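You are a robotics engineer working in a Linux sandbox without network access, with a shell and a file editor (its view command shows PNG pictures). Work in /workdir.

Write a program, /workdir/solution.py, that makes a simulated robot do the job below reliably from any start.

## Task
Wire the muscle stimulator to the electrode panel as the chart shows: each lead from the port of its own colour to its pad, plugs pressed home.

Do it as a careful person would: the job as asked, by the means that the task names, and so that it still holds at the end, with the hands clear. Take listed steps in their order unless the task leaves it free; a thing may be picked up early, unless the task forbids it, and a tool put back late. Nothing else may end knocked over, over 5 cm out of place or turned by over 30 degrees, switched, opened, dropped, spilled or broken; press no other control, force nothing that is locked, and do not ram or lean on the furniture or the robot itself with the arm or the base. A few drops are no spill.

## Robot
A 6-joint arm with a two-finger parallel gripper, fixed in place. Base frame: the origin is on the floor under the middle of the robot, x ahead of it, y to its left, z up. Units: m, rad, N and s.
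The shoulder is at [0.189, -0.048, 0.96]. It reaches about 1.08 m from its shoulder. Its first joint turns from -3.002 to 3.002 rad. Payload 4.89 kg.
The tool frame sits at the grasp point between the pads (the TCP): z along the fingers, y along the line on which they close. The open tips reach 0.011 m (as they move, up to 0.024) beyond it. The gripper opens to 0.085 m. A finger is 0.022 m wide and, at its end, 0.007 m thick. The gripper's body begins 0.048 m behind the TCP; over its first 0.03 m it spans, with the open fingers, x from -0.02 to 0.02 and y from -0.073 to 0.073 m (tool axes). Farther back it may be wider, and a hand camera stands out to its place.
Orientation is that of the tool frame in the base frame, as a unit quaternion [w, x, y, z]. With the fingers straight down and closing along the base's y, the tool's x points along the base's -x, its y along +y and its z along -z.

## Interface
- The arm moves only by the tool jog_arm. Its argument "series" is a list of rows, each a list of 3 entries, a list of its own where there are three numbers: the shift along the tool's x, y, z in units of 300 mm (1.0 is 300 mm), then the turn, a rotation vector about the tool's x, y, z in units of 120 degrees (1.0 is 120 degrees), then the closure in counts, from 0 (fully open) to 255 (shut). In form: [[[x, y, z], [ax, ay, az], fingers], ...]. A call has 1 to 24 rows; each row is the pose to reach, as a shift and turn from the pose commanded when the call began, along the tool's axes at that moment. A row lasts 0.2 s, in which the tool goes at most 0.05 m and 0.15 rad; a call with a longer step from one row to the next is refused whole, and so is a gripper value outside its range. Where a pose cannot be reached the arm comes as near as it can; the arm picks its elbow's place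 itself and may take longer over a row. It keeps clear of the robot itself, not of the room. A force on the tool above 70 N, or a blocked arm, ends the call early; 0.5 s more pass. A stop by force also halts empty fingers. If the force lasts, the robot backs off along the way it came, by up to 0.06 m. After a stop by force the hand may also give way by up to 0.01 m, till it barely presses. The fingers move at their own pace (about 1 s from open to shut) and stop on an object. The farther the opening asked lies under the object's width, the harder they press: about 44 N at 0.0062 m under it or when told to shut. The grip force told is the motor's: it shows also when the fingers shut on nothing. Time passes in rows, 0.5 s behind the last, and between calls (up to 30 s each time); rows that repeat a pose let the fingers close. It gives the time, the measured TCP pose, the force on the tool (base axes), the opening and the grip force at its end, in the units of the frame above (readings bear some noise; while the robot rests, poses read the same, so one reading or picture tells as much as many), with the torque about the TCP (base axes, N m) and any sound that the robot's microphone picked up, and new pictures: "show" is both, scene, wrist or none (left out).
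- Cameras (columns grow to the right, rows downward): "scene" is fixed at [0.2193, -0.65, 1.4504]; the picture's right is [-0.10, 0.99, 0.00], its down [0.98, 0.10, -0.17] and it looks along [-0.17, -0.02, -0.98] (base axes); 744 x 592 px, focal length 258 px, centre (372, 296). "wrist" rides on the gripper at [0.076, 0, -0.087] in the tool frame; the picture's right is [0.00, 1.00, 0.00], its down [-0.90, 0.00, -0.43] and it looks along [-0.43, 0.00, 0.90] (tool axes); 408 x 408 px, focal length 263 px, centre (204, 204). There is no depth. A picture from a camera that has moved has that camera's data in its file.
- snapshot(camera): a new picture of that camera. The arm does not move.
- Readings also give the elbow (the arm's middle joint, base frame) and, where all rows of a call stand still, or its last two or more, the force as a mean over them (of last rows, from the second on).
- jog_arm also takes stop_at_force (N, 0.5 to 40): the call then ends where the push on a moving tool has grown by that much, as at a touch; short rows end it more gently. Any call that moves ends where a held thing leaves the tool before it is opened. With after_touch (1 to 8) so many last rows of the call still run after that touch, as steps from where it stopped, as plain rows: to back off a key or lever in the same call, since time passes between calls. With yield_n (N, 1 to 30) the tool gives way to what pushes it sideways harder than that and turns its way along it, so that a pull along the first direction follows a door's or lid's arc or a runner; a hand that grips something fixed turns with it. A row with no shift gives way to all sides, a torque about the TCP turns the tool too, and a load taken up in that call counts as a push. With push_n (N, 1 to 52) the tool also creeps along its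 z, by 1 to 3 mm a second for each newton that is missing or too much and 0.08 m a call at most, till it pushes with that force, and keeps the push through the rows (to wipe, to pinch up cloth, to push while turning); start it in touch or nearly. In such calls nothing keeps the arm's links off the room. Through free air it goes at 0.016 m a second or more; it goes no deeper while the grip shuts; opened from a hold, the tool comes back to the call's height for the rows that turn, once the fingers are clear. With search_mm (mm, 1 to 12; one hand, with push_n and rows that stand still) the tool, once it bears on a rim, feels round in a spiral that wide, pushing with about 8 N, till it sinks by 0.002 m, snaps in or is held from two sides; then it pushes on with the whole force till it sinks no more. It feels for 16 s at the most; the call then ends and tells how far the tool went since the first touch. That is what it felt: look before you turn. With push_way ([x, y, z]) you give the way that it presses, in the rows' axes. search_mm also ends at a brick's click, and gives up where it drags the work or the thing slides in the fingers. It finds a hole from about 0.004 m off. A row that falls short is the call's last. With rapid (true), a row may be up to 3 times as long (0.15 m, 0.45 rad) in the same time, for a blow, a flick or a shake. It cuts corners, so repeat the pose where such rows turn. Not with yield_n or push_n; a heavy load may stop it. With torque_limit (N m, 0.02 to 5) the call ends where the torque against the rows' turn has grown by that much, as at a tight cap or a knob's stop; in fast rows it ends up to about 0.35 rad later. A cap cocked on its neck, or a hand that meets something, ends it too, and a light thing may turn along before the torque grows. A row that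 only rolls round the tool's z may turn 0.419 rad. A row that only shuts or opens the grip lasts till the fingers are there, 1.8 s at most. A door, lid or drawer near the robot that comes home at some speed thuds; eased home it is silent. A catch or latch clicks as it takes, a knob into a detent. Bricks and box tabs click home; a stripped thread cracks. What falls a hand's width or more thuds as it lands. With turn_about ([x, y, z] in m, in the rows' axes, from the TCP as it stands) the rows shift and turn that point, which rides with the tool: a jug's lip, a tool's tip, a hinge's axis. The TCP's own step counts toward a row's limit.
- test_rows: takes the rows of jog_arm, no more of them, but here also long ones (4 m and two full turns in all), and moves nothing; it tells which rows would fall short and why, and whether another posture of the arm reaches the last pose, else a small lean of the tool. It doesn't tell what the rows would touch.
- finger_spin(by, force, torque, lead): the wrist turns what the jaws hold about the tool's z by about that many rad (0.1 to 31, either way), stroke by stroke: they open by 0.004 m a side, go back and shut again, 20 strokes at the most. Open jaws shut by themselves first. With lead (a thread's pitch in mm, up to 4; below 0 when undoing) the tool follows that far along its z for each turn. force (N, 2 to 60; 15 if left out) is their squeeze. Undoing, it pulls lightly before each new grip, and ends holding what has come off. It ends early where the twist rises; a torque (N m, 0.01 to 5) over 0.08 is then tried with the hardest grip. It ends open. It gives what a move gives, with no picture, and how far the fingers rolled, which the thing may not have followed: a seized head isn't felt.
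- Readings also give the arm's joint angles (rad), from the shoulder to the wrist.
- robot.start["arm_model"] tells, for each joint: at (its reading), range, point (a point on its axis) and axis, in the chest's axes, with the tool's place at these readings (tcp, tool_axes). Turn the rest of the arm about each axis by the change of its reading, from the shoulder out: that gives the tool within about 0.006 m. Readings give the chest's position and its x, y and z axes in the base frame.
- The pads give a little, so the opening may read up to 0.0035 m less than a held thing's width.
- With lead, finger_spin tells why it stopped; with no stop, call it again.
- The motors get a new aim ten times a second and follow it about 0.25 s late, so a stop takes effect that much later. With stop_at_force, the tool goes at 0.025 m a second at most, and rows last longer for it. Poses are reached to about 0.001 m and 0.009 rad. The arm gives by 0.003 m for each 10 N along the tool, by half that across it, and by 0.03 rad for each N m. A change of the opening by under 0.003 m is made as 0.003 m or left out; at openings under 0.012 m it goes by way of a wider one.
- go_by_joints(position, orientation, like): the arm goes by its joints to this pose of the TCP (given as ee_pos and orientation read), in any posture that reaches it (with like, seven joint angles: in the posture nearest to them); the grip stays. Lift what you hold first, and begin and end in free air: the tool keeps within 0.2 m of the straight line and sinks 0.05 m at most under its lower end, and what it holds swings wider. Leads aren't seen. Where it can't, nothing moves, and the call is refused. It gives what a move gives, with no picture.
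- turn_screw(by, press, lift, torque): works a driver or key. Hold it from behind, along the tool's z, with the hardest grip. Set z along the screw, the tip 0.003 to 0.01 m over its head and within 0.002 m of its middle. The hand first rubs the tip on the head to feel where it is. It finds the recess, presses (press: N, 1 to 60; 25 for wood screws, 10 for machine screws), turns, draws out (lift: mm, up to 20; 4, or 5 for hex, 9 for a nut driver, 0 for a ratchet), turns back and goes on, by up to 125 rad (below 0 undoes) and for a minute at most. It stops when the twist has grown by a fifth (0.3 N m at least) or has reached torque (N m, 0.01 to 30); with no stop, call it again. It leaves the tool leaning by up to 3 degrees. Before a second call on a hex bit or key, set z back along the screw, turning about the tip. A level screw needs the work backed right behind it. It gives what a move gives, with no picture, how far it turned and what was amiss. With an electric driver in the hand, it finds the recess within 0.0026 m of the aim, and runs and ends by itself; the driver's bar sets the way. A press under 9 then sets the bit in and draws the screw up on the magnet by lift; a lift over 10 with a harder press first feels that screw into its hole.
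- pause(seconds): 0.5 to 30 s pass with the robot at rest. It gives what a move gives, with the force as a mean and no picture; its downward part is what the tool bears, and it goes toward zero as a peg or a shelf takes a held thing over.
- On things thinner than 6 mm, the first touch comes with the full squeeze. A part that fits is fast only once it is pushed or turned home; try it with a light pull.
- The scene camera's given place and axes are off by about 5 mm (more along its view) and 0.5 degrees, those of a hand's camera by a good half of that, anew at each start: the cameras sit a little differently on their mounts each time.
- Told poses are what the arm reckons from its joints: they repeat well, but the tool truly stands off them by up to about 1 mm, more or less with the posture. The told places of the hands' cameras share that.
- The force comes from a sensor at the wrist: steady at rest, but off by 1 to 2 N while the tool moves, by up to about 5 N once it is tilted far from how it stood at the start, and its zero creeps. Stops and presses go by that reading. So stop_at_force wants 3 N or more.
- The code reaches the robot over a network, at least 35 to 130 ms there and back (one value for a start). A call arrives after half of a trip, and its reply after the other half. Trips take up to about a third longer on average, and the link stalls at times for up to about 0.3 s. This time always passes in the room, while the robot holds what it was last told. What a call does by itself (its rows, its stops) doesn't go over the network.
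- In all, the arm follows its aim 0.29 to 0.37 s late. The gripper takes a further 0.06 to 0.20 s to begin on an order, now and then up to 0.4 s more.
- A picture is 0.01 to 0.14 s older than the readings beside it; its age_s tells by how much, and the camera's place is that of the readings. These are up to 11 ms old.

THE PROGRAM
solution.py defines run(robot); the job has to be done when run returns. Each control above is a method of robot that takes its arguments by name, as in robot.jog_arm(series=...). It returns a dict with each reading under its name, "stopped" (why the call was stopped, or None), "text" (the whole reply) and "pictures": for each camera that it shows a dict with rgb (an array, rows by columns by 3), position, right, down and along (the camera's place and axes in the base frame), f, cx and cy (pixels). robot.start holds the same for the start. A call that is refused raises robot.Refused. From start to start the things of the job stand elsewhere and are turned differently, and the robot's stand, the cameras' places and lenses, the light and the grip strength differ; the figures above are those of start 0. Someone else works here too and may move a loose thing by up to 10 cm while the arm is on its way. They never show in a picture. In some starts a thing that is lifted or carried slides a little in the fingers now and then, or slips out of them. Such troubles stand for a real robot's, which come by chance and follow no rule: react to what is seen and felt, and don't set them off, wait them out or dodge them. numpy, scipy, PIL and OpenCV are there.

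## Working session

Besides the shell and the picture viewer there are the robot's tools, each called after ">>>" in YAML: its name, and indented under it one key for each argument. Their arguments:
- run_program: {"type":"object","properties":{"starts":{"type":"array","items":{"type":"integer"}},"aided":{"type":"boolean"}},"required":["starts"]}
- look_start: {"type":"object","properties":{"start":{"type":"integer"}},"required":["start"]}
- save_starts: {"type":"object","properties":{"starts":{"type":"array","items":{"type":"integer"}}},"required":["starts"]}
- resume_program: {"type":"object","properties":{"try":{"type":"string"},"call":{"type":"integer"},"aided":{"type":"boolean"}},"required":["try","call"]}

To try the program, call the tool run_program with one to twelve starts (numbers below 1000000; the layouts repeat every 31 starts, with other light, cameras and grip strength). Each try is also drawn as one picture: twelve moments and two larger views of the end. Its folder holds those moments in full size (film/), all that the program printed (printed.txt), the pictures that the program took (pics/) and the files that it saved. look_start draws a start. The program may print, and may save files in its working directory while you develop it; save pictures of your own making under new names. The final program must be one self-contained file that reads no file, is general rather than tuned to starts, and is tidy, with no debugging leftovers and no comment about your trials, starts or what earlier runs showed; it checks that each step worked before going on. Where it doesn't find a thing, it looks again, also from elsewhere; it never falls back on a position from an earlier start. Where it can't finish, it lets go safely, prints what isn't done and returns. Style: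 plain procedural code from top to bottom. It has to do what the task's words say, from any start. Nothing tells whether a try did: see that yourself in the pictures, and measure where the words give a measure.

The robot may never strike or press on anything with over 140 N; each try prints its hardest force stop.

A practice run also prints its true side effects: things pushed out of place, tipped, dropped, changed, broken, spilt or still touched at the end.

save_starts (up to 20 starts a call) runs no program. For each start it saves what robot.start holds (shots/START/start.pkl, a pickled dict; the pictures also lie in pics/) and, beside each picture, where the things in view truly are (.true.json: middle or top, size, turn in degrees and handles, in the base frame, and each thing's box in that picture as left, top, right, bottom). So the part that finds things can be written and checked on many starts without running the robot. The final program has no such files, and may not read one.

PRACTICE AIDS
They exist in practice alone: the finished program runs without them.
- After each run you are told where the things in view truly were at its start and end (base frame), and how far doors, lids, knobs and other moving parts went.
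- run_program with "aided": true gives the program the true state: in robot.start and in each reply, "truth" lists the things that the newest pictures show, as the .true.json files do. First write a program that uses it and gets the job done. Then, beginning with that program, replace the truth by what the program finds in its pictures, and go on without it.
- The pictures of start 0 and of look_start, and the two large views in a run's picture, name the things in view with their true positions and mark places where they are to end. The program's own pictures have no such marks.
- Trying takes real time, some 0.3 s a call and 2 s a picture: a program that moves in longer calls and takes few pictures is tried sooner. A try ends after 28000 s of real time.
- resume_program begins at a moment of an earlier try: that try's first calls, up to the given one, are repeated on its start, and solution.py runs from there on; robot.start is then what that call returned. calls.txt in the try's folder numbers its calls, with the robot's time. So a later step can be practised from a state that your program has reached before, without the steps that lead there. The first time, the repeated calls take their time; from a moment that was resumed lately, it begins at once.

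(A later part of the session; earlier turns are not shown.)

View /workdir/v/a.png

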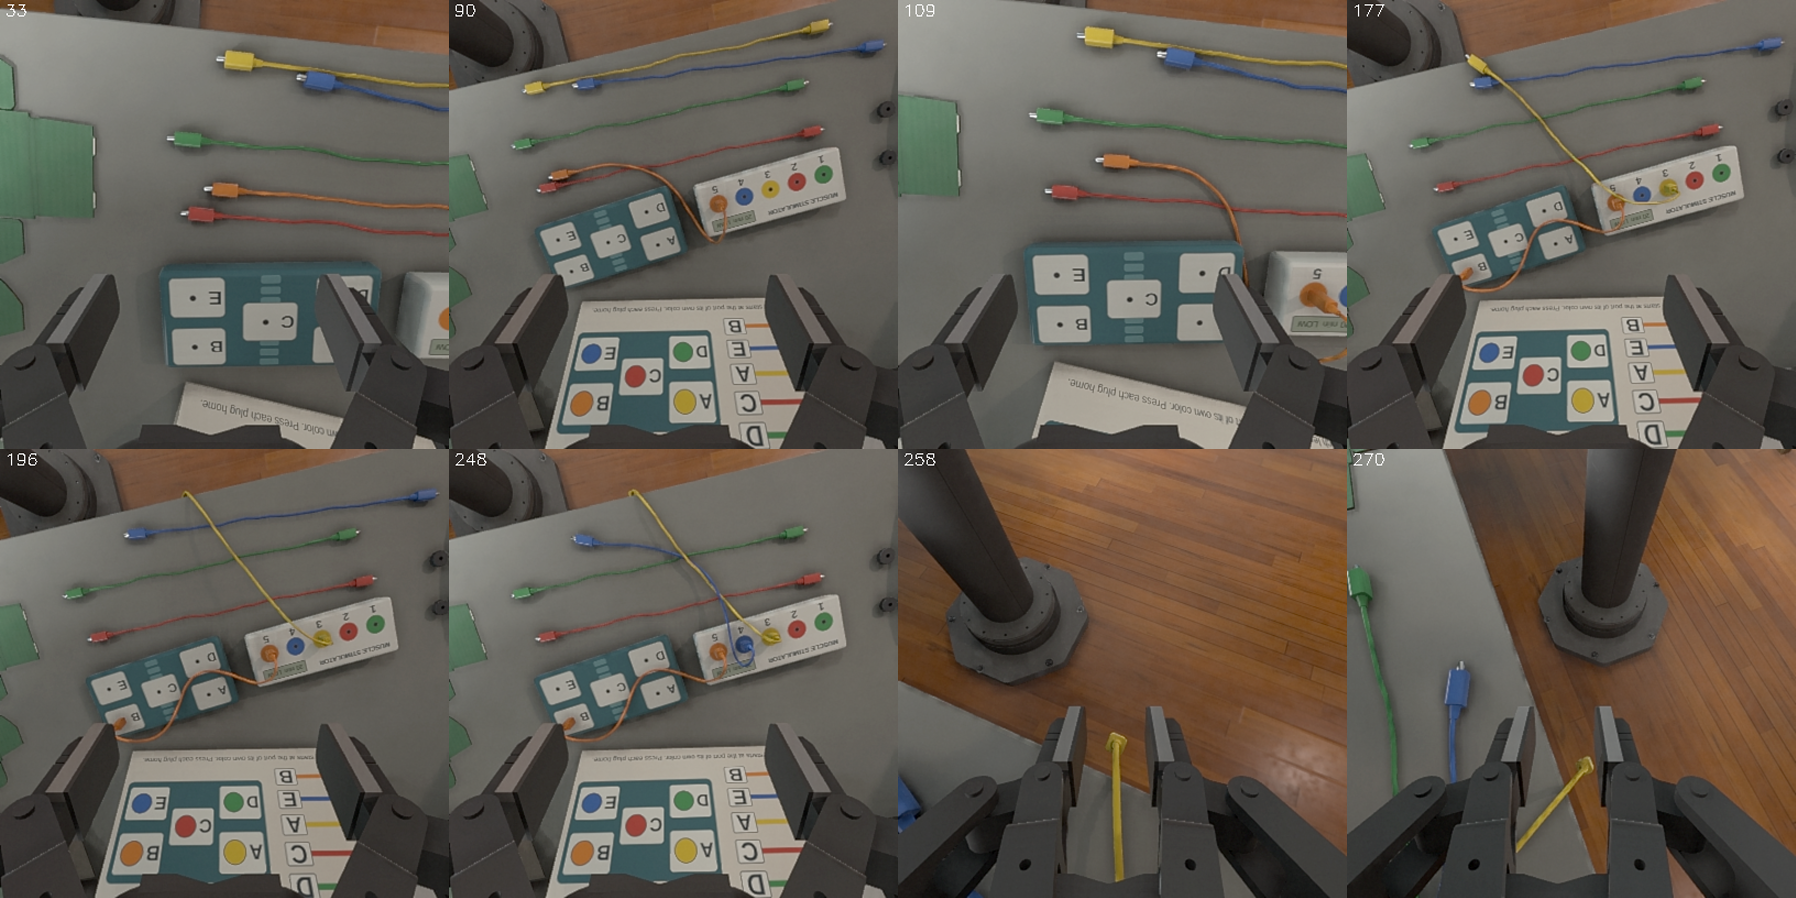

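```bash
cd /workdir && wc -l parts/*.py && cat parts/a_head.py parts/b_boxes.py
```

```text
  259 parts/a_head.py
  284 parts/b_boxes.py
  188 parts/c_plugs.py
  136 parts/d_room.py
  616 parts/e_work.py
   23 parts/z_run.py
 1506 total
"""Wire the muscle stimulator to the electrode panel as the chart shows.

The hand camera finds the two boxes, calibrates itself on their sockets and reads the chart.  Each plug is
taken off the table with the hand leaning back, so that a quarter turn stands it upright over its socket.
A hand pose is [x, y, z, heading, pitch]: the heading points to the camera's side of the hand, the fingers
lean towards it by the pitch, and they always close along a level line.
"""
import itertools
from types import SimpleNamespace

import cv2
import numpy as np
from scipy import ndimage, optimize, sparse, spatial
from scipy.sparse.csgraph import dijkstra
from scipy.spatial.transform import Rotation

UP = np.array([0.0, 0.0, 1.0])

# The arm and its hand
ARM_BASE = np.array([0.06, 0.0, 0.96])
UPPER_ARM, FOREARM, ARM_OFFSET, WRIST_LINK, HAND_LENGTH = 0.425, 0.392, 0.134, 0.1, 0.242
CAMERA_AT = np.array([0.076, 0.0, -0.087])
CAMERA_TILT = 0.445
PAD_TIP, PAD_HALF_WIDTH = 0.024, 0.011
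OPEN, SHUT = 0, 255
LIGHT_TOUCH = 6

# The boxes, in their own axes (to the right, to the back)
STIMULATOR = SimpleNamespace(
    name="stimulator", half=(0.12, 0.045), height=0.045, blank=(0.022, -0.028),
    holes=np.array([[0.044 * k, -0.007] for k in range(-2, 3)]))
PANEL = SimpleNamespace(
    name="panel", half=(0.125, 0.0625), height=0.032, blank=(0.005, -0.037),
    holes=np.array([[-0.077, 0.031], [0.087, 0.031], [0.005, 0.0], [-0.077, -0.031], [0.087, -0.031]]))
PAD_NAMES = "ABCDE"

# A plug, from its body's middle
BODY_HALF, PLUG_HALF, PIN_LENGTH, COLLAR_LENGTH = 0.014, 0.007, 0.010, 0.010
LEAD_LENGTH, LEAD_RADIUS = 0.42, 0.002
SUNK, HOME_WITHIN = 0.002, 0.0013

# Fruitless tries in a row after which a lead is left alone, and tries in all
MOST_TRIES, MOST_ROUNDS = 7, 22

# What the program knows at present
S = SimpleNamespace()


class GiveUp(Exception):
    """The job cannot be carried on."""


# ---------------------------------------------------------------- geometry

def unit(v):
    return np.asarray(v, float) / np.linalg.norm(v)


def level(angle):
    return np.array([np.cos(angle), np.sin(angle), 0.0])


def bearing(v):
    return np.arctan2(v[1], v[0])


def wrap(angle):
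    return (angle + np.pi) % (2 * np.pi) - np.pi


def circle(radius):
    return radius * np.array([level(angle) for angle in np.linspace(0, 2 * np.pi, 20, endpoint=False)])


def axes(pose):
    """The tool's axes as columns."""
    h, c, s = level(pose[3]), np.cos(pose[4]), np.sin(pose[4])
    return np.column_stack([c * h + s * UP, [h[1], -h[0], 0.0], s * h - c * UP])


def shifted(pose, by):
    return np.r_[pose[:3] + by, pose[3:]]


def arm_posture(pose):
    """Joint angles and the places of the wrist's joints, or None out of reach."""
    R = axes(pose)
    z = R[:, 2]
    wrist = pose[:3] - HAND_LENGTH * z
    reach = np.hypot(*(wrist - ARM_BASE)[:2])
    if reach < 2 * ARM_OFFSET:
        return None
    pan = bearing(wrist - ARM_BASE) - np.arcsin(ARM_OFFSET / reach)
    out, side = level(pan), level(pan + np.pi / 2)
    link = unit(np.cross(z, side))
    knuckle = wrist - WRIST_LINK * link
    r, h = (knuckle - ARM_BASE) @ out, knuckle[2] - ARM_BASE[2]
    cosine = (r * r + h * h - UPPER_ARM ** 2 - FOREARM ** 2) / (2 * UPPER_ARM * FOREARM)
    if abs(cosine) > 0.98:
        return None
    elbow = np.arccos(cosine)
    shoulder = np.arctan2(r, h) - np.arctan2(FOREARM * np.sin(elbow), UPPER_ARM + FOREARM * cosine)
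    joints = np.array([pan, shoulder, elbow, shoulder + elbow + np.arctan2(link[2], link @ out),
                       np.arccos(z @ side), np.arctan2(R[:, 0] @ np.cross(link, z), -R[:, 0] @ link)])
    if (joints < S.joint_range[:, 0] + 0.02).any() or (joints > S.joint_range[:, 1] - 0.02).any():
        return None
    elbow_at = ARM_BASE + UPPER_ARM * (np.sin(shoulder) * out + np.cos(shoulder) * UP)
    return SimpleNamespace(joints=joints, wrist=wrist, knuckle=knuckle, side=side, elbow=elbow_at)


def unwound(pose):
    """The pose with its heading counted from straight away from the robot, which the wrist cannot pass."""
    wrist = pose[:3] - HAND_LENGTH * axes(pose)[:, 2] - ARM_BASE
    pan = bearing(wrist) - np.arcsin(min(1.0, ARM_OFFSET / np.hypot(wrist[0], wrist[1])))
    return np.r_[pose[:3], pan + (pose[3] - pan) % (2 * np.pi), pose[4]]


def line(start, end, step=0.04, turn=0.12):
    """Poses from the start to the end, a row apart."""
    start, end = unwound(start), unwound(end)
    count = max(np.linalg.norm(end[:3] - start[:3]) / step, np.linalg.norm(end[3:] - start[3:]) / turn, 1)
    return list(np.linspace(start, end, int(np.ceil(count)) + 1)[1:])


# ---------------------------------------------------------------- moving

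def tool():
    """The measured place and axes of the tool."""
    w, x, y, z = S.reading["orientation"]
    return np.array(S.reading["ee_pos"], float), Rotation.from_quat([x, y, z, w]).as_matrix()


def here():
    place, R = tool()
    heading = bearing(R[:, 1]) + np.pi / 2
    return np.r_[place, heading, np.arctan2(R[:, 2] @ level(heading), -R[2, 2])]


def jog(rows, **options):
    S.reading = S.robot.jog_arm(series=rows, **options)
    return S.reading


def follow(poses, **options):
    """Run through the poses; False if the arm was stopped on the way."""
    for first in range(0, len(poses), 20):
        place, R = tool()
        rows = [[list(R.T @ (pose[:3] - place) / 0.3),
                 list(Rotation.from_matrix(R.T @ axes(pose)).as_rotvec() / np.radians(120)), S.grip]
                for pose in poses[first:first + 20]]
        if jog(rows, **options)["stopped"] or "out of reach" in S.reading["text"]:
            return False
    return True


def route(start, *stops, step=0.04):
    poses = []
    for stop in stops:
        poses += line(poses[-1] if poses else start, stop, step)
    return poses


def move(*stops, step=0.04, **options):
    poses = route(here(), *stops, step=step)
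    return follow(poses + poses[-1:], **options)


def set_grip(count):
    S.grip = count
    jog([[[0, 0, 0], [0, 0, 0], count]])


def press(force, rows=4):
    """Push straight down with a force; True if a plug is heard to snap."""
    reply = jog([[[0, 0, 0], [0, 0, 0], S.grip]] * rows, push_n=force, push_way=list(tool()[1].T @ -UP))
    return any(row.startswith("heard") and ("snap" in row or "click" in row) for row in reply["text"].splitlines())


def grip_for(gap):
    return int(round(np.interp(gap, [0.0, 0.0163, 0.0284, 0.085], [255, 205, 170, 0])))


# ---------------------------------------------------------------- pictures

def snapshot():
    picture = S.robot.snapshot(camera="wrist")["pictures"]["wrist"]
    return SimpleNamespace(
        rgb=np.asarray(picture["rgb"], np.float32), f=picture["f"], centre=np.array([picture["cx"], picture["cy"]]),
        told_place=np.array(picture["position"], float), gap=S.reading["finger_gap"], tool=tool(),
        told_axes=np.column_stack([picture[k] for k in ("right", "down", "along")]))


def camera(view, mount=None):
    """The camera's place and axes, corrected for how it sits on its mount."""
    mount = S.mount if mount is None else mount
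    return view.told_place + view.told_axes @ mount[:3], view.told_axes @ Rotation.from_rotvec(mount[3:]).as_matrix()


def project(view, points, mount=None):
    """Column and row of each point."""
    place, R = camera(view, mount)
    local = (points - place) @ R
    return view.centre - 0.5 + view.f * local[..., :2] / np.maximum(local[..., 2:], 1e-3)


def on_plane(view, pixels, height):
    """Where the pixels' rays meet a level plane."""
    place, R = camera(view)
    pixels = (np.asarray(pixels, float) + 0.5 - view.centre) / view.f
    rays = np.concatenate([pixels, np.ones_like(pixels[..., :1])], -1) @ R.T
    return place + rays * (height - place[2]) / np.minimum(rays[..., 2:], -0.05)


def sample(view, image, points):
    """The image's values at a grid of points, and where these are in the picture and not behind the fingers."""
    pixels = project(view, points).astype(np.float32)
    values = cv2.remap(image, pixels, None, cv2.INTER_LINEAR, borderMode=cv2.BORDER_REPLICATE)
    return values, cv2.remap(unhidden(view), pixels, None, cv2.INTER_NEAREST) > 0


def plane_grid(origin, yaw, half_x, half_y, cell):
    """A level grid of points: columns along the yaw, rows to its left."""
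    nx, ny = int(round(half_x / cell)), int(round(half_y / cell))
    x, y = np.meshgrid(np.arange(-nx, nx + 1) * cell, np.arange(-ny, ny + 1) * cell)
    return origin + x[..., None] * level(yaw) + y[..., None] * level(yaw + np.pi / 2)


def hand_blocks(gap):
    """The corners of the convex pieces that make up the fingers and the palm, in the tool's frame."""
    g = gap / 2
    tip = PAD_TIP - 0.013 * (gap / 0.085) ** 3
    elbow = 0.064 + 0.012 * gap / 0.085
    outlines = [(PAD_HALF_WIDTH, [(g, tip), (g + 0.007, tip), (g + 0.007, tip - 0.038), (g, tip - 0.038)]),
                (PAD_HALF_WIDTH, [(g + 0.007, tip - 0.006), (g + 0.0135, tip - 0.007), (g + 0.0135, tip - 0.04),
                                  (g + 0.007, tip - 0.04)]),
                (0.0135, [(g + 0.007, tip - 0.037), (g + 0.027, tip - 0.046), (elbow, -0.066), (0.04, -0.08),
                          (0.02, -0.06)]),
                (0.0195, [(g, tip - 0.04), (g + 0.012, tip - 0.04), (0.02, -0.083), (0.007, -0.083)]),
                (0.018, [(0.0, -0.048), (0.022, -0.048), (0.04, -0.08), (0.0, -0.08)])]
    return [np.array([(x, side * y, z) for x in (-half, half) for y, z in outline])
            for half, outline in outlines for side in (-1, 1)]


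def unhidden(view):
    """1 where the picture does not show the robot's own hand."""
    if not hasattr(view, "free"):
        view.free = np.ones(view.rgb.shape[:2], np.uint8)
        place, R = view.tool
        for block in hand_blocks(view.gap):
            outline = cv2.convexHull(np.round(project(view, place + block @ R.T)).astype(np.int32))
            cv2.fillConvexPoly(view.free, outline, 0)
    return view.free


def viewpoint(target, distance, heading, slant=0.0):
    """The pose whose camera sees the target above the fingers, from a slant on the heading's side."""
    pose = np.array([0.0, 0.0, 0.0, heading, CAMERA_TILT - 0.22 - slant])
    eye = target + distance * (np.cos(slant) * UP + np.sin(slant) * level(heading))
    return shifted(pose, eye - axes(pose) @ CAMERA_AT)


# ---------------------------------------------------------------- the two boxes

def box_points(box, local):
    """Points on a box's top, from its own axes."""
    local = np.asarray(local, float)
    return box.top + local[..., :1] * level(box.yaw) + local[..., 1:2] * level(box.yaw + np.pi / 2)


def face_pattern(kind, cell):
    """How white and how colourful a box's top looks, with a rim of table around it."""
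    x, y, _ = np.moveaxis(plane_grid(np.zeros(3), 0.0, kind.half[0] + 0.004, kind.half[1] + 0.004, cell / 3), -1, 0)

    def patch(at_x, at_y, half_x, half_y):
        return (abs(x - at_x) < half_x) & (abs(y - at_y) < half_y)

    face = np.full(x.shape + (2,), (0.4, 0.0), np.float32)
    face[patch(0, 0, *kind.half)] = (1.0, 0.0) if kind is STIMULATOR else (0.2, 0.25)
    if kind is STIMULATOR:
        face[patch(0.07, 0.029, 0.036, 0.01)] = (0.5, 0.1)
        face[patch(-0.048, 0.031, 0.06, 0.004)] = (0.6, 0.0)
    for hole_x, hole_y in kind.holes:
        if kind is STIMULATOR:
            face[np.hypot(x - hole_x, y - hole_y) < 0.015] = (0.2, 0.45)
            face[patch(hole_x, hole_y - 0.025, 0.004, 0.006)] = (0.6, 0.0)
        else:
            face[patch(hole_x - 0.005, hole_y, 0.031, 0.024)] = (1.0, 0.0)
            face[patch(hole_x - 0.025, hole_y, 0.006, 0.007)] = (0.5, 0.0)
        face[np.hypot(x - hole_x, y - hole_y) < 0.003] = (0.1, 0.0)
    rows, columns = (2 * (n // 6) + 1 for n in x.shape)
    return cv2.resize(face, (columns, rows), interpolation=cv2.INTER_AREA)


def match_box(view, kind, around, span, yaws, cell=0.004):
    """The best match of a box's top on the level of the given point, within the span of it."""
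    low, high = view.rgb.min(2), view.rgb.max(2)
    look = cv2.GaussianBlur(np.dstack([low, high - low]), (0, 0), 0.7)
    pattern = face_pattern(kind, cell)
    rows, columns = pattern.shape[:2]
    best = SimpleNamespace(kind=kind, score=-1.0, top=around, yaw=yaws[0])
    for yaw in yaws:
        grid = plane_grid(around, yaw, span + columns // 2 * cell, span + rows // 2 * cell, cell)
        values, seen = sample(view, look, grid)
        if not seen.any():
            continue
        values[~seen] = values[seen].mean(0)
        scores = cv2.matchTemplate(values, pattern, cv2.TM_CCOEFF_NORMED)
        share = cv2.blur(seen.astype(np.float32), (columns, rows))[rows // 2:, columns // 2:]
        scores[share[:scores.shape[0], :scores.shape[1]] < 0.5] = -1
        _, score, _, (column, row) = cv2.minMaxLoc(scores)
        if score > best.score:
            best = SimpleNamespace(kind=kind, score=score, top=grid[row + rows // 2, column + columns // 2], yaw=yaw)
    return best


def find_holes(view, box):
    """The pixels of the open sockets that lie where the box is believed to have them, by their numbers."""
    found = {}
    for number, hole in enumerate(box_points(box, box.kind.holes)):
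        grid = plane_grid(hole, box.yaw, 0.013, 0.013, 0.0005)
        values, seen = sample(view, view.rgb, grid)
        if not seen[10:-10, 10:-10].all():
            continue
        middle = np.median(values[seen], axis=0)
        shade = values @ middle / (middle @ middle)
        spot = cv2.GaussianBlur(shade, (0, 0), 3)[14:-14, 14:-14]
        row, column = np.add(np.unravel_index(spot.argmin(), spot.shape), 14)
        distance = np.linalg.norm(grid - grid[row, column], axis=-1)
        ring = shade[(distance > 0.0058) & (distance < 0.0075)]
        bright, dark = np.median(ring), spot.min()
        if dark > 0.8 * bright or np.percentile(ring, 5) < bright - 0.4 * (bright - dark):
            continue
        weight = np.clip(bright - 0.25 * (bright - dark) - shade, 0, None) * (distance < 0.0055)
        found[number] = project(view, (grid * weight[..., None]).sum((0, 1)) / weight.sum())
    return found


def locate_box(view, guess, span, turn):
    """The box near a guess, placed by its sockets; None where the picture does not show it."""
    box = match_box(view, guess.kind, guess.top, span, guess.yaw + np.arange(-turn, turn + 0.01, 0.06))
    box = match_box(view, box.kind, box.top, 0.008, box.yaw + np.arange(-0.06, 0.07, 0.015), 0.002)
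    if box.score < 0.45:
        return None
    box.holes = find_holes(view, box)
    if box.holes:
        seen = on_plane(view, list(box.holes.values()), box.top[2]) @ [1, 1j, 0]
        drawn = box.kind.holes[list(box.holes)] @ [1, 1j]
        if len(box.holes) > 1:
            box.yaw = np.angle(((seen - seen.mean()) * np.conj(drawn - drawn.mean())).sum())
        middle = seen.mean() - drawn.mean() * np.exp(1j * box.yaw)
        box.top = np.array([middle.real, middle.imag, box.top[2]])
    return box


def search_boxes():
    """Sweep the camera round the robot, and yield both boxes whenever it has seen one of them better."""
    start = bearing(here()[:3] - ARM_BASE)
    stations = [(0.58, start + swing) for swing in (0.0, -0.6, 0.6, -1.2, 1.2, -1.8, 1.8, -2.4, 2.4)]
    stations += [(0.68, start + swing) for swing in (0.3, -0.3, 0.9, -0.9, 1.5, -1.5)]
    found = {}
    while stations:
        reach, way = stations.pop(0)
        pose = np.r_[ARM_BASE + reach * level(way) + 0.2 * UP, way + np.pi, 0.0]
        if arm_posture(pose) is None:
            continue
        now = here()
        pans = np.linspace(bearing(now[:3] - ARM_BASE), way, 5)[1:]
        if not move(np.r_[now[:2], max(now[2], pose[2] - 0.05), now[3:]],
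                    *[np.r_[ARM_BASE + reach * level(pan) + 0.2 * UP, pan + np.pi, 0.0] for pan in pans]):
            continue
        view, better = snapshot(), False
        for kind in (STIMULATOR, PANEL):
            ahead = pose[:3] + 0.15 * level(way)
            yaws = np.arange(0, 2 * np.pi, 0.13)
            box = max((match_box(view, kind, np.r_[ahead[:2], height + kind.height], 0.45, yaws, 0.006)
                       for height in (0.68, 0.74, 0.8)), key=lambda b: b.score)
            box = max((match_box(view, kind, on_plane(view, project(view, box.top), box.top[2] + rise), 0.012,
                                 box.yaw + flip + np.arange(-0.1, 0.11, 0.025), 0.002)
                       for rise in np.arange(-0.03, 0.031, 0.01) for flip in (0, np.pi)), key=lambda b: b.score)
            log("scan", kind.name, round(box.score, 2), box.top.round(3), round(box.yaw, 2))
            if box.score > (found[kind.name].score - 0.03 if kind.name in found else 0.58):
                if not found:
                    stations[:0] = [(0.64, bearing(box.top - ARM_BASE) + swing) for swing in (0.0, 0.35, -0.35)]
                found[kind.name], better = box, True
        if better and len(found) == 2 and np.linalg.norm(found["stimulator"].top - found["panel"].top) < 0.5:
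            yield [found["stimulator"], found["panel"]]


def fit_mount(sightings, felt=None):
    """The camera's mount, the table's height and the boxes' places that best explain the sockets seen."""
    def unpack(x):
        return [SimpleNamespace(kind=box.kind, top=np.r_[x[7 + 3 * k:9 + 3 * k], x[6] + box.kind.height],
                                yaw=x[9 + 3 * k]) for k, box in enumerate(S.boxes)]

    def misses(x):
        boxes = unpack(x)
        pixels = [project(view, box_points(boxes[k], boxes[k].kind.holes[list(holes)]), x[:6])
                  - np.array(list(holes.values())) for k, view, holes in sightings]
        known = np.r_[x[:3] / 0.003, x[3:6] / 0.005, 0.0 if felt is None else (x[6] - felt) / 0.0001]
        return np.r_[np.concatenate(pixels).ravel(), 0.5 * known]

    first = np.r_[S.mount, felt or S.table, np.ravel([[*box.top[:2], box.yaw] for box in S.boxes])]
    fit = optimize.least_squares(misses, first, x_scale=0.001, loss="soft_l1", f_scale=0.7)
    return fit.x[:6], fit.x[6], unpack(fit.x), np.sqrt(np.mean(fit.fun[:-7] ** 2))


def set_bench():
    """The middle of the two boxes on the table, and the way from there towards the robot's side."""
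    first, second = S.boxes
    S.middle = np.r_[(first.top + second.top)[:2] / 2, S.table]
    along = np.angle(np.exp(2j * np.array([first.yaw, second.yaw, bearing(second.top - first.top)])).sum()) / 2
    S.front = min((along + np.pi / 2, along - np.pi / 2), key=lambda way: level(way) @ (S.middle - ARM_BASE))


def bench(right, ahead, up=0.0):
    """A point to the right of and in front of the boxes' middle."""
    return S.middle + right * level(S.front + np.pi / 2) + ahead * level(S.front) + up * UP


def socket(k, number):
    return box_points(S.boxes[k], S.boxes[k].kind.holes[number])


def sockets_of(colour):
    """A lead's port and pad, each as (box, number)."""
    return [(0, colour), (1, S.pads[colour])]


def free_sockets(colour):
    return [where for where in sockets_of(colour) if where not in S.filled]


def feel_table(box):
    """The table's height, by a touch on a box's top with the hand leaning as it does to plug in."""
    pose = corner_pose(box_points(box, box.kind.blank), S.front, -np.pi / 4)
    if not travel(shifted(pose, 0.05 * UP)):
        return np.nan
    move(shifted(pose, 0.01 * UP), stop_at_force=5)
    move(shifted(pose, -0.006 * UP), stop_at_force=5)
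    press(LIGHT_TOUCH)
    felt = S.table + here()[2] - pose[2]
    log("felt", round(felt, 4), S.reading["force"])
    rise_clear()
    return felt


def calibrate():
    """Look at the sockets from several sides and touch the boxes, to learn the camera's mount and the heights."""
    for _ in range(3):
        sightings = []
        for k, (turn, slant) in itertools.product((0, 1), ((0.0, 0.0), (-0.8, 0.45), (0.8, 0.45))):
            view = look(S.boxes[k].top, 0.28, S.front + turn, slant)
            box = view and locate_box(view, S.boxes[k], 0.12, 0.5)
            if box and len(box.holes) >= 4:
                S.boxes[k] = box
                sightings.append((k, view, box.holes))
        if {k for k, _, _ in sightings} != {0, 1}:
            return False
        mount, table, boxes, miss = fit_mount(sightings)
        log("mount", mount, table, miss)
        if len(sightings) < 4 or miss > 0.4:
            continue
        S.mount, S.table, S.boxes = mount, table, boxes
        set_bench()
        set_grip(SHUT)
        felt = np.array([feel_table(box) for box in S.boxes[::-1]])[::-1]
        set_grip(OPEN)
        if np.ptp(felt) < 0.0025 and abs(felt.mean() - S.table) < 0.008:
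            S.mount, S.table, S.boxes, miss = fit_mount(sightings, felt.mean())
            log("mount", S.mount, S.table, miss)
            for box, table in zip(S.boxes, felt):
                box.top[2] = table + box.kind.height
            set_bench()
            discs = np.array([socket(0, number) + circle(0.009) for number in range(5)])
            shades = np.concatenate([sample(view, tint(view), discs)[0] for k, view, _ in sightings if k == 0], 1)
            S.palette = np.median(shades, axis=1) @ [1, 1j]
            return True
    return False


def find_bench():
    for S.boxes in search_boxes():
        S.table = max(box.top[2] - box.kind.height for box in S.boxes)
        set_bench()
        if calibrate():
            return
    raise GiveUp("the stimulator and the panel were not found")


# ---------------------------------------------------------------- colours and the chart

def tint(view):
    """Each pixel's place on the colour wheel, with the light's cast taken out."""
    if not hasattr(view, "tint"):
        rgb = cv2.GaussianBlur(view.rgb, (0, 0), 0.6)
        for limit in (0.3, 0.12):
            high, low = rgb.max(2), rgb.min(2)
            grey = rgb[(high - low < limit * high) & (high > 45) & (low < 240)]
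            if len(grey) > 500:
                rgb = rgb / np.median(grey / grey.mean(1, keepdims=True), axis=0)
        wheel = np.array([[1, 0], [-0.5, 0.866], [-0.5, -0.866]], np.float32)
        view.tint = rgb @ wheel / (rgb.max(2, keepdims=True) + 10)
    return view.tint


def colour_shares(shades):
    """How fully each pixel has each port's colour, from 0 to 1."""
    ratio = (shades @ [1, 1j])[..., None] / S.palette
    off = abs(np.angle(ratio))
    return (np.minimum(abs(ratio), 1) * (off <= np.minimum(off.min(-1, keepdims=True), 0.35))).astype(np.float32)


def chart_dots(view):
    """The pixels of the five coloured dots in the chart's drawing of the panel, or None."""
    shades = tint(view) @ [1, 1j]
    shares = colour_shares(tint(view))
    teal = (abs(shades) > 0.2) & (abs(wrap(np.angle(shades) - np.radians(190))) < 0.35)
    for outline in cv2.findContours(teal.astype(np.uint8), cv2.RETR_EXTERNAL, cv2.CHAIN_APPROX_SIMPLE)[0]:
        drawing = cv2.fillConvexPoly(np.zeros(teal.shape, np.uint8), cv2.convexHull(outline), 1)
        if drawing.sum() < 1500:
            continue
        dots = [ndimage.binary_opening((shares[..., colour] > 0.6) & (drawing > 0), iterations=2)
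                for colour in range(5)]
        if all(0.008 < dot.sum() / drawing.sum() < 0.06 and ndimage.label(dot)[1] == 1 for dot in dots):
            return np.array([ndimage.center_of_mass(dot)[::-1] for dot in dots])
    return None


def read_chart():
    """The pad of each colour."""
    for right, distance in ((0.05, 0.42), (0.2, 0.42), (-0.12, 0.42), (0.05, 0.55), (0.35, 0.5), (-0.3, 0.5)):
        view = look(bench(right, -0.16, 0.13), distance, S.front, 0.9)
        dots = chart_dots(view) if view else None
        if dots is None:
            continue
        rays = np.c_[(dots - view.centre) / view.f, np.ones(5)] @ camera(view)[1].T
        drawn = np.c_[rays @ level(S.front + np.pi / 2), rays[:, 2]] / (rays @ -level(S.front))[:, None]
        drawn, holes = [(points - points.mean(0)) / points.std(0) for points in (drawn, PANEL.holes)]
        misses = spatial.distance.cdist(drawn, holes)
        colours, pads = optimize.linear_sum_assignment(misses)
        if misses[colours, pads].max() < 0.75:
            return pads.tolist()
    raise GiveUp("the chart could not be read")
```

```bash
cd /workdir && cat parts/c_plugs.py parts/d_room.py
```

```text
# ---------------------------------------------------------------- plugs and leads in the pictures

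def plug_axes(plug):
    """Columns: towards the pin, across, and the third way."""
    return Rotation.from_euler("ZYX", [plug.yaw, -plug.rise, plug.roll]).as_matrix()


def table_map(views, centre, half_x, half_y):
    """The loose colours on the table from above in millimetre cells, each from the nearest camera that sees it."""
    grid = plane_grid(np.r_[centre[:2], S.table + PLUG_HALF], S.front + np.pi / 2, half_x, half_y, 0.001)
    shares, nearest = np.zeros(grid.shape[:2] + (5,), np.float32), np.full(grid.shape[:2], np.inf)
    bare = np.zeros(grid.shape[:2], bool)
    for view in views:
        shades, seen = sample(view, tint(view), grid)
        distance = np.where(seen, np.linalg.norm(grid - camera(view)[0], axis=-1), np.inf)
        nearer = distance < nearest
        shares[nearer], bare[nearer] = colour_shares(shades[nearer]), np.linalg.norm(shades[nearer], axis=-1) < 0.2
        nearest = np.minimum(nearest, distance)
        for colour in range(5):
            fixed = np.zeros(view.rgb.shape[:2], np.uint8)
            rims = [socket(0, colour) + circle(0.017)]
            rims += [socket(*where) + np.vstack([circle(0.011), circle(0.011) + 0.04 * UP])
                     for where in sockets_of(colour) if where in S.filled]
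            for rim in rims:
                cv2.fillConvexPoly(fixed, cv2.convexHull(np.round(project(view, rim)).astype(np.int32)), 1)
            shares[nearer & (sample(view, fixed, grid)[0] > 0), colour] = 0
    return SimpleNamespace(grid=grid, shares=shares, bare=bare, views=views)


def cell_of(chart, points):
    """Row and column of points on a table map."""
    offset = (np.asarray(points) - chart.grid[0, 0]) / 0.001
    return np.stack([offset @ unit(chart.grid[1, 0] - chart.grid[0, 0]),
                     offset @ unit(chart.grid[0, 1] - chart.grid[0, 0])])


def spot_plugs(chart, colour):
    """Plug-shaped patches of a colour with a lead at one end, the likeliest first."""
    share = chart.shares[..., colour]
    blob = cv2.GaussianBlur(share, (0, 0), 4.5)
    peaks = (blob == cv2.dilate(blob, np.ones((25, 25)))) & (blob > 0.5) & (blob > cv2.blur(share, (45, 45)) + 0.25)
    share = cv2.GaussianBlur(share, (0, 0), 0.8)
    yaws = np.arange(0, 2 * np.pi, 0.1)
    starts = np.array(list(itertools.product(np.arange(-8, 9, 2.0), (-1.5, 0.0, 1.5)))) @ [1, 1j]

    def under(peak, alongs, acrosses):
        offsets = np.add.outer(np.asarray(alongs), 1j * np.asarray(acrosses))
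        spots = (starts[:, None, None] + offsets) * np.exp(1j * yaws)[:, None, None, None]
        return ndimage.map_coordinates(share, [peak[0] + spots.imag, peak[1] + spots.real], order=1)

    plugs = []
    for peak in np.argwhere(peaks):
        body = under(peak, range(-12, 13, 3), (-4.5, 0, 4.5)).mean((2, 3))
        sides = under(peak, range(-12, 13, 4), (-13, 13)).mean((2, 3))
        ahead = under(peak, (20, 23, 26), (-4, 0, 4)).mean((2, 3))
        shoulders = under(peak, (-21, -25), (-9, 9)).mean((2, 3))
        tail = under(peak, range(-34, -17, 4), (-3, -1.5, 0, 1.5, 3)).max(3).mean(2)
        scores = body - sides - 0.7 * ahead - 0.7 * shoulders + 0.4 * tail
        turn, start = np.unravel_index(scores.argmax(), scores.shape)
        yaw = yaws[turn] + bearing(chart.grid[0, 1] - chart.grid[0, 0])
        centre = chart.grid[tuple(peak)] + 0.001 * (starts[start].real * level(yaw)
                                                    + starts[start].imag * level(yaw + np.pi / 2))
        if scores.max() > 0.7 and (centre - S.middle) @ level(S.front) > -0.11:
            plugs.append(SimpleNamespace(colour=colour, centre=centre, yaw=yaw, rise=0.0, roll=0.0,
                                         score=scores.max()))
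    plugs.sort(key=lambda plug: -plug.score)
    return [plug for k, plug in enumerate(plugs)
            if all(np.linalg.norm(plug.centre - other.centre) > 0.02 for other in plugs[:k])]


def outline_patch(view, colour, centre, R, margin, past_fingers=True):
    """The pixels about a plug that can tell where its outline is, with their share of its colour."""
    ends = project(view, centre + np.outer([BODY_HALF + 0.002, -BODY_HALF - 0.003], R[:, 0]))
    scale = view.f / np.linalg.norm(centre - camera(view)[0])
    near = np.zeros(view.rgb.shape[:2], np.uint8)
    cv2.line(near, *[tuple(int(c) for c in end.round()) for end in ends], 1, int(2 * scale * (PLUG_HALF + margin)))
    rows, columns = np.nonzero(near * unhidden(view) if past_fingers else near)
    shares = colour_shares(tint(view)[rows, columns])
    own = shares[:, colour]
    usable = (shares.max(1) < 0.4) | (own > 0)
    full = max(0.5, np.percentile(own, 85)) if len(own) else 1.0
    return view, np.c_[columns, rows][usable].astype(float), np.minimum(own[usable] / full, 1)


def outline_misses(patch, centre, R, swell):
    """How far the outline of a plug in this pose is from the colours of a patch, pixel by pixel."""
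    view, pixels, share = patch
    corners = np.array(list(itertools.product((-1, 1), repeat=3))) * (np.array([BODY_HALF, PLUG_HALF, PLUG_HALF]) - 0.001)
    scale = view.f / ((centre - camera(view)[0]) @ camera(view)[1][:, 2])
    drawn = project(view, centre + corners @ R.T)
    hull = drawn[cv2.convexHull(drawn.astype(np.float32), returnPoints=False)[:, 0]]
    edges = np.roll(hull, -1, axis=0) - hull
    normals = np.c_[edges[:, 1], -edges[:, 0]] / np.linalg.norm(edges, axis=1, keepdims=True).clip(1e-6)
    body = (pixels @ normals.T - (hull * normals).sum(1)).max(1) - 0.001 * scale
    root, end = project(view, centre - np.outer([BODY_HALF, BODY_HALF + 0.025], R[:, 0]))
    part = np.clip((pixels - root) @ (end - root) / ((end - root) @ (end - root) + 1e-6), 0, 1)
    radius = np.interp(part, [0.0, 0.3, 0.5], [0.0036, 0.003, LEAD_RADIUS])
    collar = np.linalg.norm(pixels - root - part[:, None] * (end - root), axis=1) - radius * scale
    return 0.5 - 0.5 * np.tanh((np.minimum(body, collar) - swell) / 1.3) - share


def fit_plug(plug, views):
    """The pose of a loose plug that fits its outlines in the views; its misfit is near 0 if all agree."""
    def build(x):
        height = floor + PLUG_HALF + BODY_HALF * abs(np.sin(x[4])) + x[2]
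        return SimpleNamespace(colour=plug.colour, centre=np.r_[x[:2], height], yaw=x[3], rise=x[4], roll=x[5])

    def misses(x):
        posed = build(x)
        lying = [x[2] / 0.004, x[4] / 0.15, x[5] / 0.2, (x[6] - 0.5) / 0.5]
        return np.concatenate([outline_misses(patch, posed.centre, plug_axes(posed), x[6]) for patch in patches]
                              + [0.4 * np.array(lying)])

    floor = ground(plug.centre)
    x = np.r_[plug.centre[:2], max(plug.centre[2] - floor - PLUG_HALF, 0.001), plug.yaw, plug.rise, plug.roll, 0.5]
    for margin in (0.009, 0.005):
        patches = [outline_patch(view, plug.colour, build(x).centre, plug_axes(build(x)), margin) for view in views]
        patches = [patch for patch in patches if len(patch[2]) > 60]
        fit = optimize.least_squares(misses, x, x_scale=[0.001] * 3 + [0.1] * 3 + [0.5], loss="soft_l1", f_scale=0.3,
                                     bounds=([-np.inf, -np.inf, 0] + [-np.inf] * 3 + [-1], [np.inf] * 6 + [2]), max_nfev=25)
        x = fit.x
    fitted = build(x)
    fitted.rise *= fitted.rise ** 2 / (fitted.rise ** 2 + 0.17 ** 2)
    fitted.misfit = np.sqrt(np.mean(fit.fun[:-4] ** 2)) if patches else 1.0
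    return fitted


def measure_plug(plug, views):
    """A spotted plug's pose in space: first its height along the nearest camera's ray, then the full fit."""
    def coloured(view, centre, yaw, length=0.012, width=0.004):
        shades, seen = sample(view, tint(view), plane_grid(centre, yaw, length, width, 0.004))
        return colour_shares(shades)[..., plug.colour].mean() * seen.all()

    views = sorted((view for view in views if coloured(view, plug.centre, plug.yaw, 0.024, 0.016)),
                   key=lambda view: np.linalg.norm(camera(view)[0] - plug.centre))[:3]
    if not views:
        return None
    places = [on_plane(views[0], project(views[0], plug.centre), S.table + PLUG_HALF + lift)
              for lift in np.arange(0, 0.07, 0.004)]
    plug.centre = max(places, key=lambda place: sum(coloured(view, place, plug.yaw) for view in views) - 2 * place[2])
    score, plug = plug.score, fit_plug(plug, views)
    plug.doubt = plug.misfit - 0.2 * score + 0.1 * ((plug.centre - S.middle) @ level(S.front) < 0)
    inside, around = (coloured(views[0], plug.centre, plug.yaw, *size) for size in ((0.008, 0.004), (0.024, 0.016)))
    plausible = inside > 0.55 and 0 < around < 0.6 * inside and box_distance(plug.centre) > 0.002
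    return plug if plausible and plug.misfit < 0.23 else None


def slide_along(patch, centre, R):
    """How far along its axis a plug stands from where it is believed to be, and the misfit there."""
    slides = np.arange(-0.012, 0.0121, 0.0005)
    misses = [np.mean(outline_misses(patch, centre + slide * R[:, 0], R, 0.3) ** 2) for slide in slides]
    return slides[np.argmin(misses)], np.sqrt(min(misses))


def follow_lead(chart, plug):
    """Points along the lead that leaves a plug, each with the bearing back towards the plug."""
    share = cv2.GaussianBlur(chart.shares[..., plug.colour], (0, 0), 1.2)
    point, way, spots = plug.centre - (BODY_HALF + COLLAR_LENGTH) * level(plug.yaw), plug.yaw, []
    view = min(chart.views, key=lambda view: np.linalg.norm(camera(view)[0] - point))
    for _ in range(12):
        ways = way + np.linspace(-0.5, 0.5, 21)
        steps = point - np.multiply.outer([0.006, 0.012], [level(way) for way in ways])
        found = ndimage.map_coordinates(share, cell_of(chart, steps), order=1).mean(0)
        if found.max() < 0.25:
            break
        way, point = ways[found.argmax()], steps[1, found.argmax()]
        spots.append((on_plane(view, project(view, np.r_[point[:2], chart.grid[0, 0, 2]]), S.table + LEAD_RADIUS), way))
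    return spots


def covered_length(chart, ends):
    """For how many millimetres the lead between two plugs is hidden under other loose leads."""
    colour = ends[0].colour
    loose = [other for other in range(5) if other != colour and len(free_sockets(other)) == 2]
    own, foreign = chart.shares[..., colour], chart.shares[..., loose].sum(-1)
    cost = np.where(foreign > 0.4, 1.0, np.where(own > 0.35, 0.0, 0.3)) + 1e-4
    cost[(chart.shares.sum(-1) > 0.4) & (foreign + own < 0.4)] = 0.01
    usable = cv2.dilate((chart.shares.sum(-1) > 0.3).astype(np.uint8), np.ones((5, 5))) > 0
    index = np.cumsum(usable).reshape(usable.shape) - 1
    links = [(index[a][both], index[b][both], (cost[a][both] + cost[b][both]) / 2)
             for a, b in ((np.s_[1:], np.s_[:-1]), (np.s_[:, 1:], np.s_[:, :-1])) for both in [usable[a] & usable[b]]]
    first, second, weights = (np.concatenate(column) for column in zip(*links))
    graph = sparse.csr_matrix((weights, (first, second)), shape=(usable.sum(),) * 2)
    cells = cell_of(chart, [plug.centre + 0.01 * level(plug.yaw) for plug in ends]).round().astype(int)
    source, target = index[tuple(np.clip(cells, 0, np.array(usable.shape)[:, None] - 1))]
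    return min(dijkstra(graph, directed=False, indices=source)[target], 20.0)


# ---------------------------------------------------------------- keeping clear

def between(start, end, count):
    return np.linspace(np.asarray(start, float), np.asarray(end, float), count)


def hand_balls(gap):
    """Balls (x, y, z, radius) in the tool's frame that cover the hand; the fingers' have no radius."""
    key = round(gap, 3)
    if key not in S.hands:
        points = []
        for block in hand_blocks(key):
            for face in np.split(block, 2):
                points += [between(a, b, int(np.linalg.norm(a - b) / 0.006) + 2)[1:]
                           for a, b in zip(face, np.roll(face, 1, axis=0))]
            points.append(sum(np.split(block, 2)) / 2)
        points = np.vstack(points)
        S.hands[key] = np.vstack([np.c_[points, np.zeros(len(points))],
                                  between([0, 0, -0.115, 0.04], [0, 0, -0.27, 0.044], 7),
                                  between([0.045, 0, -0.117, 0.008], [0.081, 0, -0.098, 0.019], 3),
                                  between([-0.042, 0, -0.096, 0.02], [-0.042, 0, -0.11, 0.02], 2)])
    return S.hands[key]


def body_balls(pose, gap):
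    """Balls that cover the hand, the wrist and the forearm; None out of reach."""
    arm = arm_posture(pose)
    if arm is None:
        return None
    hand = hand_balls(gap)
    links = np.vstack([between(arm.wrist, arm.knuckle, 4), between(arm.knuckle, arm.knuckle - 0.15 * arm.side, 5),
                       between(arm.knuckle - 0.127 * arm.side, arm.elbow, 10)])
    return np.vstack([np.c_[pose[:3] + hand[:, :3] @ axes(pose).T, hand[:, 3]], np.c_[links, np.full(len(links), 0.05)]])


def block_distance(points, centre, R, half):
    outside = abs((points - centre) @ R) - half
    return np.linalg.norm(np.maximum(outside, 0), axis=-1) + np.minimum(outside.max(-1), 0)


def box_distance(points):
    return np.min([block_distance(points, box.top - box.kind.height * UP, Rotation.from_rotvec(box.yaw * UP).as_matrix(),
                                  [*box.kind.half, box.kind.height]) for box in S.boxes], axis=0)


def ground(point):
    """The height of what a thing at this point would lie on."""
    tops = [box.top[2] for box in S.boxes if point[2] > box.top[2] - 0.01
            and (abs([(point - box.top) @ level(box.yaw + turn) for turn in (0, np.pi / 2)] / np.array(box.kind.half)) < 1).all()]
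    return max(tops, default=S.table)


def hard_room(balls, plugs=()):
    """The least distance from the balls to the boxes, the charts behind them, and plugs; the table counts too."""
    points, radii = balls[:, :3], balls[:, 3]
    height = points[:, 2] - S.table
    corners = np.vstack([box_points(box, np.multiply(box.kind.half, [[1, 1], [-1, 1], [1, -1], [-1, -1]]))
                         for box in S.boxes])
    charts = points @ level(S.front) - (corners @ level(S.front)).min() + 0.45 * height + 0.025
    distances = [box_distance(points), np.maximum(charts, height - 0.33), np.where(radii > 0, height - 0.005, height + 0.01)]
    distances += [block_distance(points, socket(*where) + 0.02 * UP, np.eye(3), [0.008, 0.008, 0.02]) for where in S.filled]
    for plug in plugs:
        R = plug_axes(plug)
        distances += [block_distance(points, plug.centre, R, [BODY_HALF, PLUG_HALF, PLUG_HALF]),
                      block_distance(points, plug.centre - 0.004 * R[:, 0], R, [BODY_HALF + 0.014, 0.003, 0.003])]
    return (np.min(distances, axis=0) - radii).min()


def arches():
    """Points about where the leads that are plugged in stand in the air."""
    points = []
    for colour in range(len(S.pads)):
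        ends = [socket(*where) + 0.038 * UP for where in sockets_of(colour) if where in S.filled]
        if len(ends) == 2:
            height = np.sqrt(max(0.2 * LEAD_LENGTH ** 2 - np.sum((ends[1] - ends[0]) ** 2) / 4, 0.002))
            turn = np.linspace(0, np.pi, 30)[:, None]
            points.append(ends[0] + (ends[1] - ends[0]) * (1 - np.cos(turn)) / 2 + height * np.sin(turn) * UP)
        elif ends:
            points.append(between(ends[0], ends[0] + 0.08 * UP, 6))
    return np.vstack(points) if points else np.zeros((0, 3))


def brushing(balls):
    """How much the balls crowd the standing leads."""
    points = arches()
    room = (spatial.distance.cdist(points, balls[:, :3]) - balls[:, 3]).min(1)
    return np.square(np.clip(1 - room / 0.035, 0, 2)).sum()


def hazard(poses, gap, hold=None):
    """The price of a way: for brushing leads, straining the held one, and nearing hard things."""
    prices = []
    for pose in poses:
        balls = body_balls(pose, gap)
        if balls is None:
            return np.inf
        strain = 0.0
        if hold:
            pin, body, collar = (pose[:3] + axes(pose) @ held_point(hold, along) for along in (0.022, 0.006, -0.024))
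            balls = np.vstack([balls, np.r_[pin, 0.002], np.r_[body, 0.009]])
            if hold.anchor:
                strain = np.linalg.norm(collar - socket(*hold.anchor) - 0.038 * UP) - (LEAD_LENGTH - 0.07)
        prices.append(brushing(balls) + 20000 * max(0.0, 0.003 - hard_room(balls)) + 300 * max(0.0, strain))
    return max(prices) + 0.1 * sum(prices) + 0.01 * len(poses)


def best_way(start, end, gap, hold=None):
    """The stops of the least hazardous of a few ways, with its price."""
    best = np.inf, [end]
    for rise, out in ((0, 0), (0.04, 0), (0.02, 0.06), (0.1, 0), (0.06, 0.12), (0.2, 0), (0.16, 0.12)):
        height = max(min(start[2], end[2]) + rise, min(max(start[2], end[2]), S.table + 0.14 + rise))
        stops = [shifted(pose, max(0.0, height - pose[2]) * UP + out * level(S.front)) for pose in (start, end)]
        stops = stops + [end] if rise else [end]
        price = hazard(route(start, *stops), gap, hold)
        best = min(best, (price, stops), key=lambda way: way[0])
        if best[0] < 1.0:
            break
    return best


def travel(end):
    """Go to a pose with the hand empty; False if there is no way or the arm was stopped."""
    price, stops = best_way(here(), end, S.reading["finger_gap"])
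    if price > 1: log("travel", round(price, 1), len(stops))
    return price < 200 and move(*stops)


def look(target, distance, heading, slant=0.0):
    """A picture of the target from about there, or None."""
    for more, turn in itertools.product((0.0, 0.15, 0.3, 0.45), (0.0, 0.3, -0.3)):
        pose = viewpoint(target, distance, heading + turn, slant + more)
        if hazard([pose], S.reading["finger_gap"]) < 3 and travel(pose):
            return snapshot()
    return None
```

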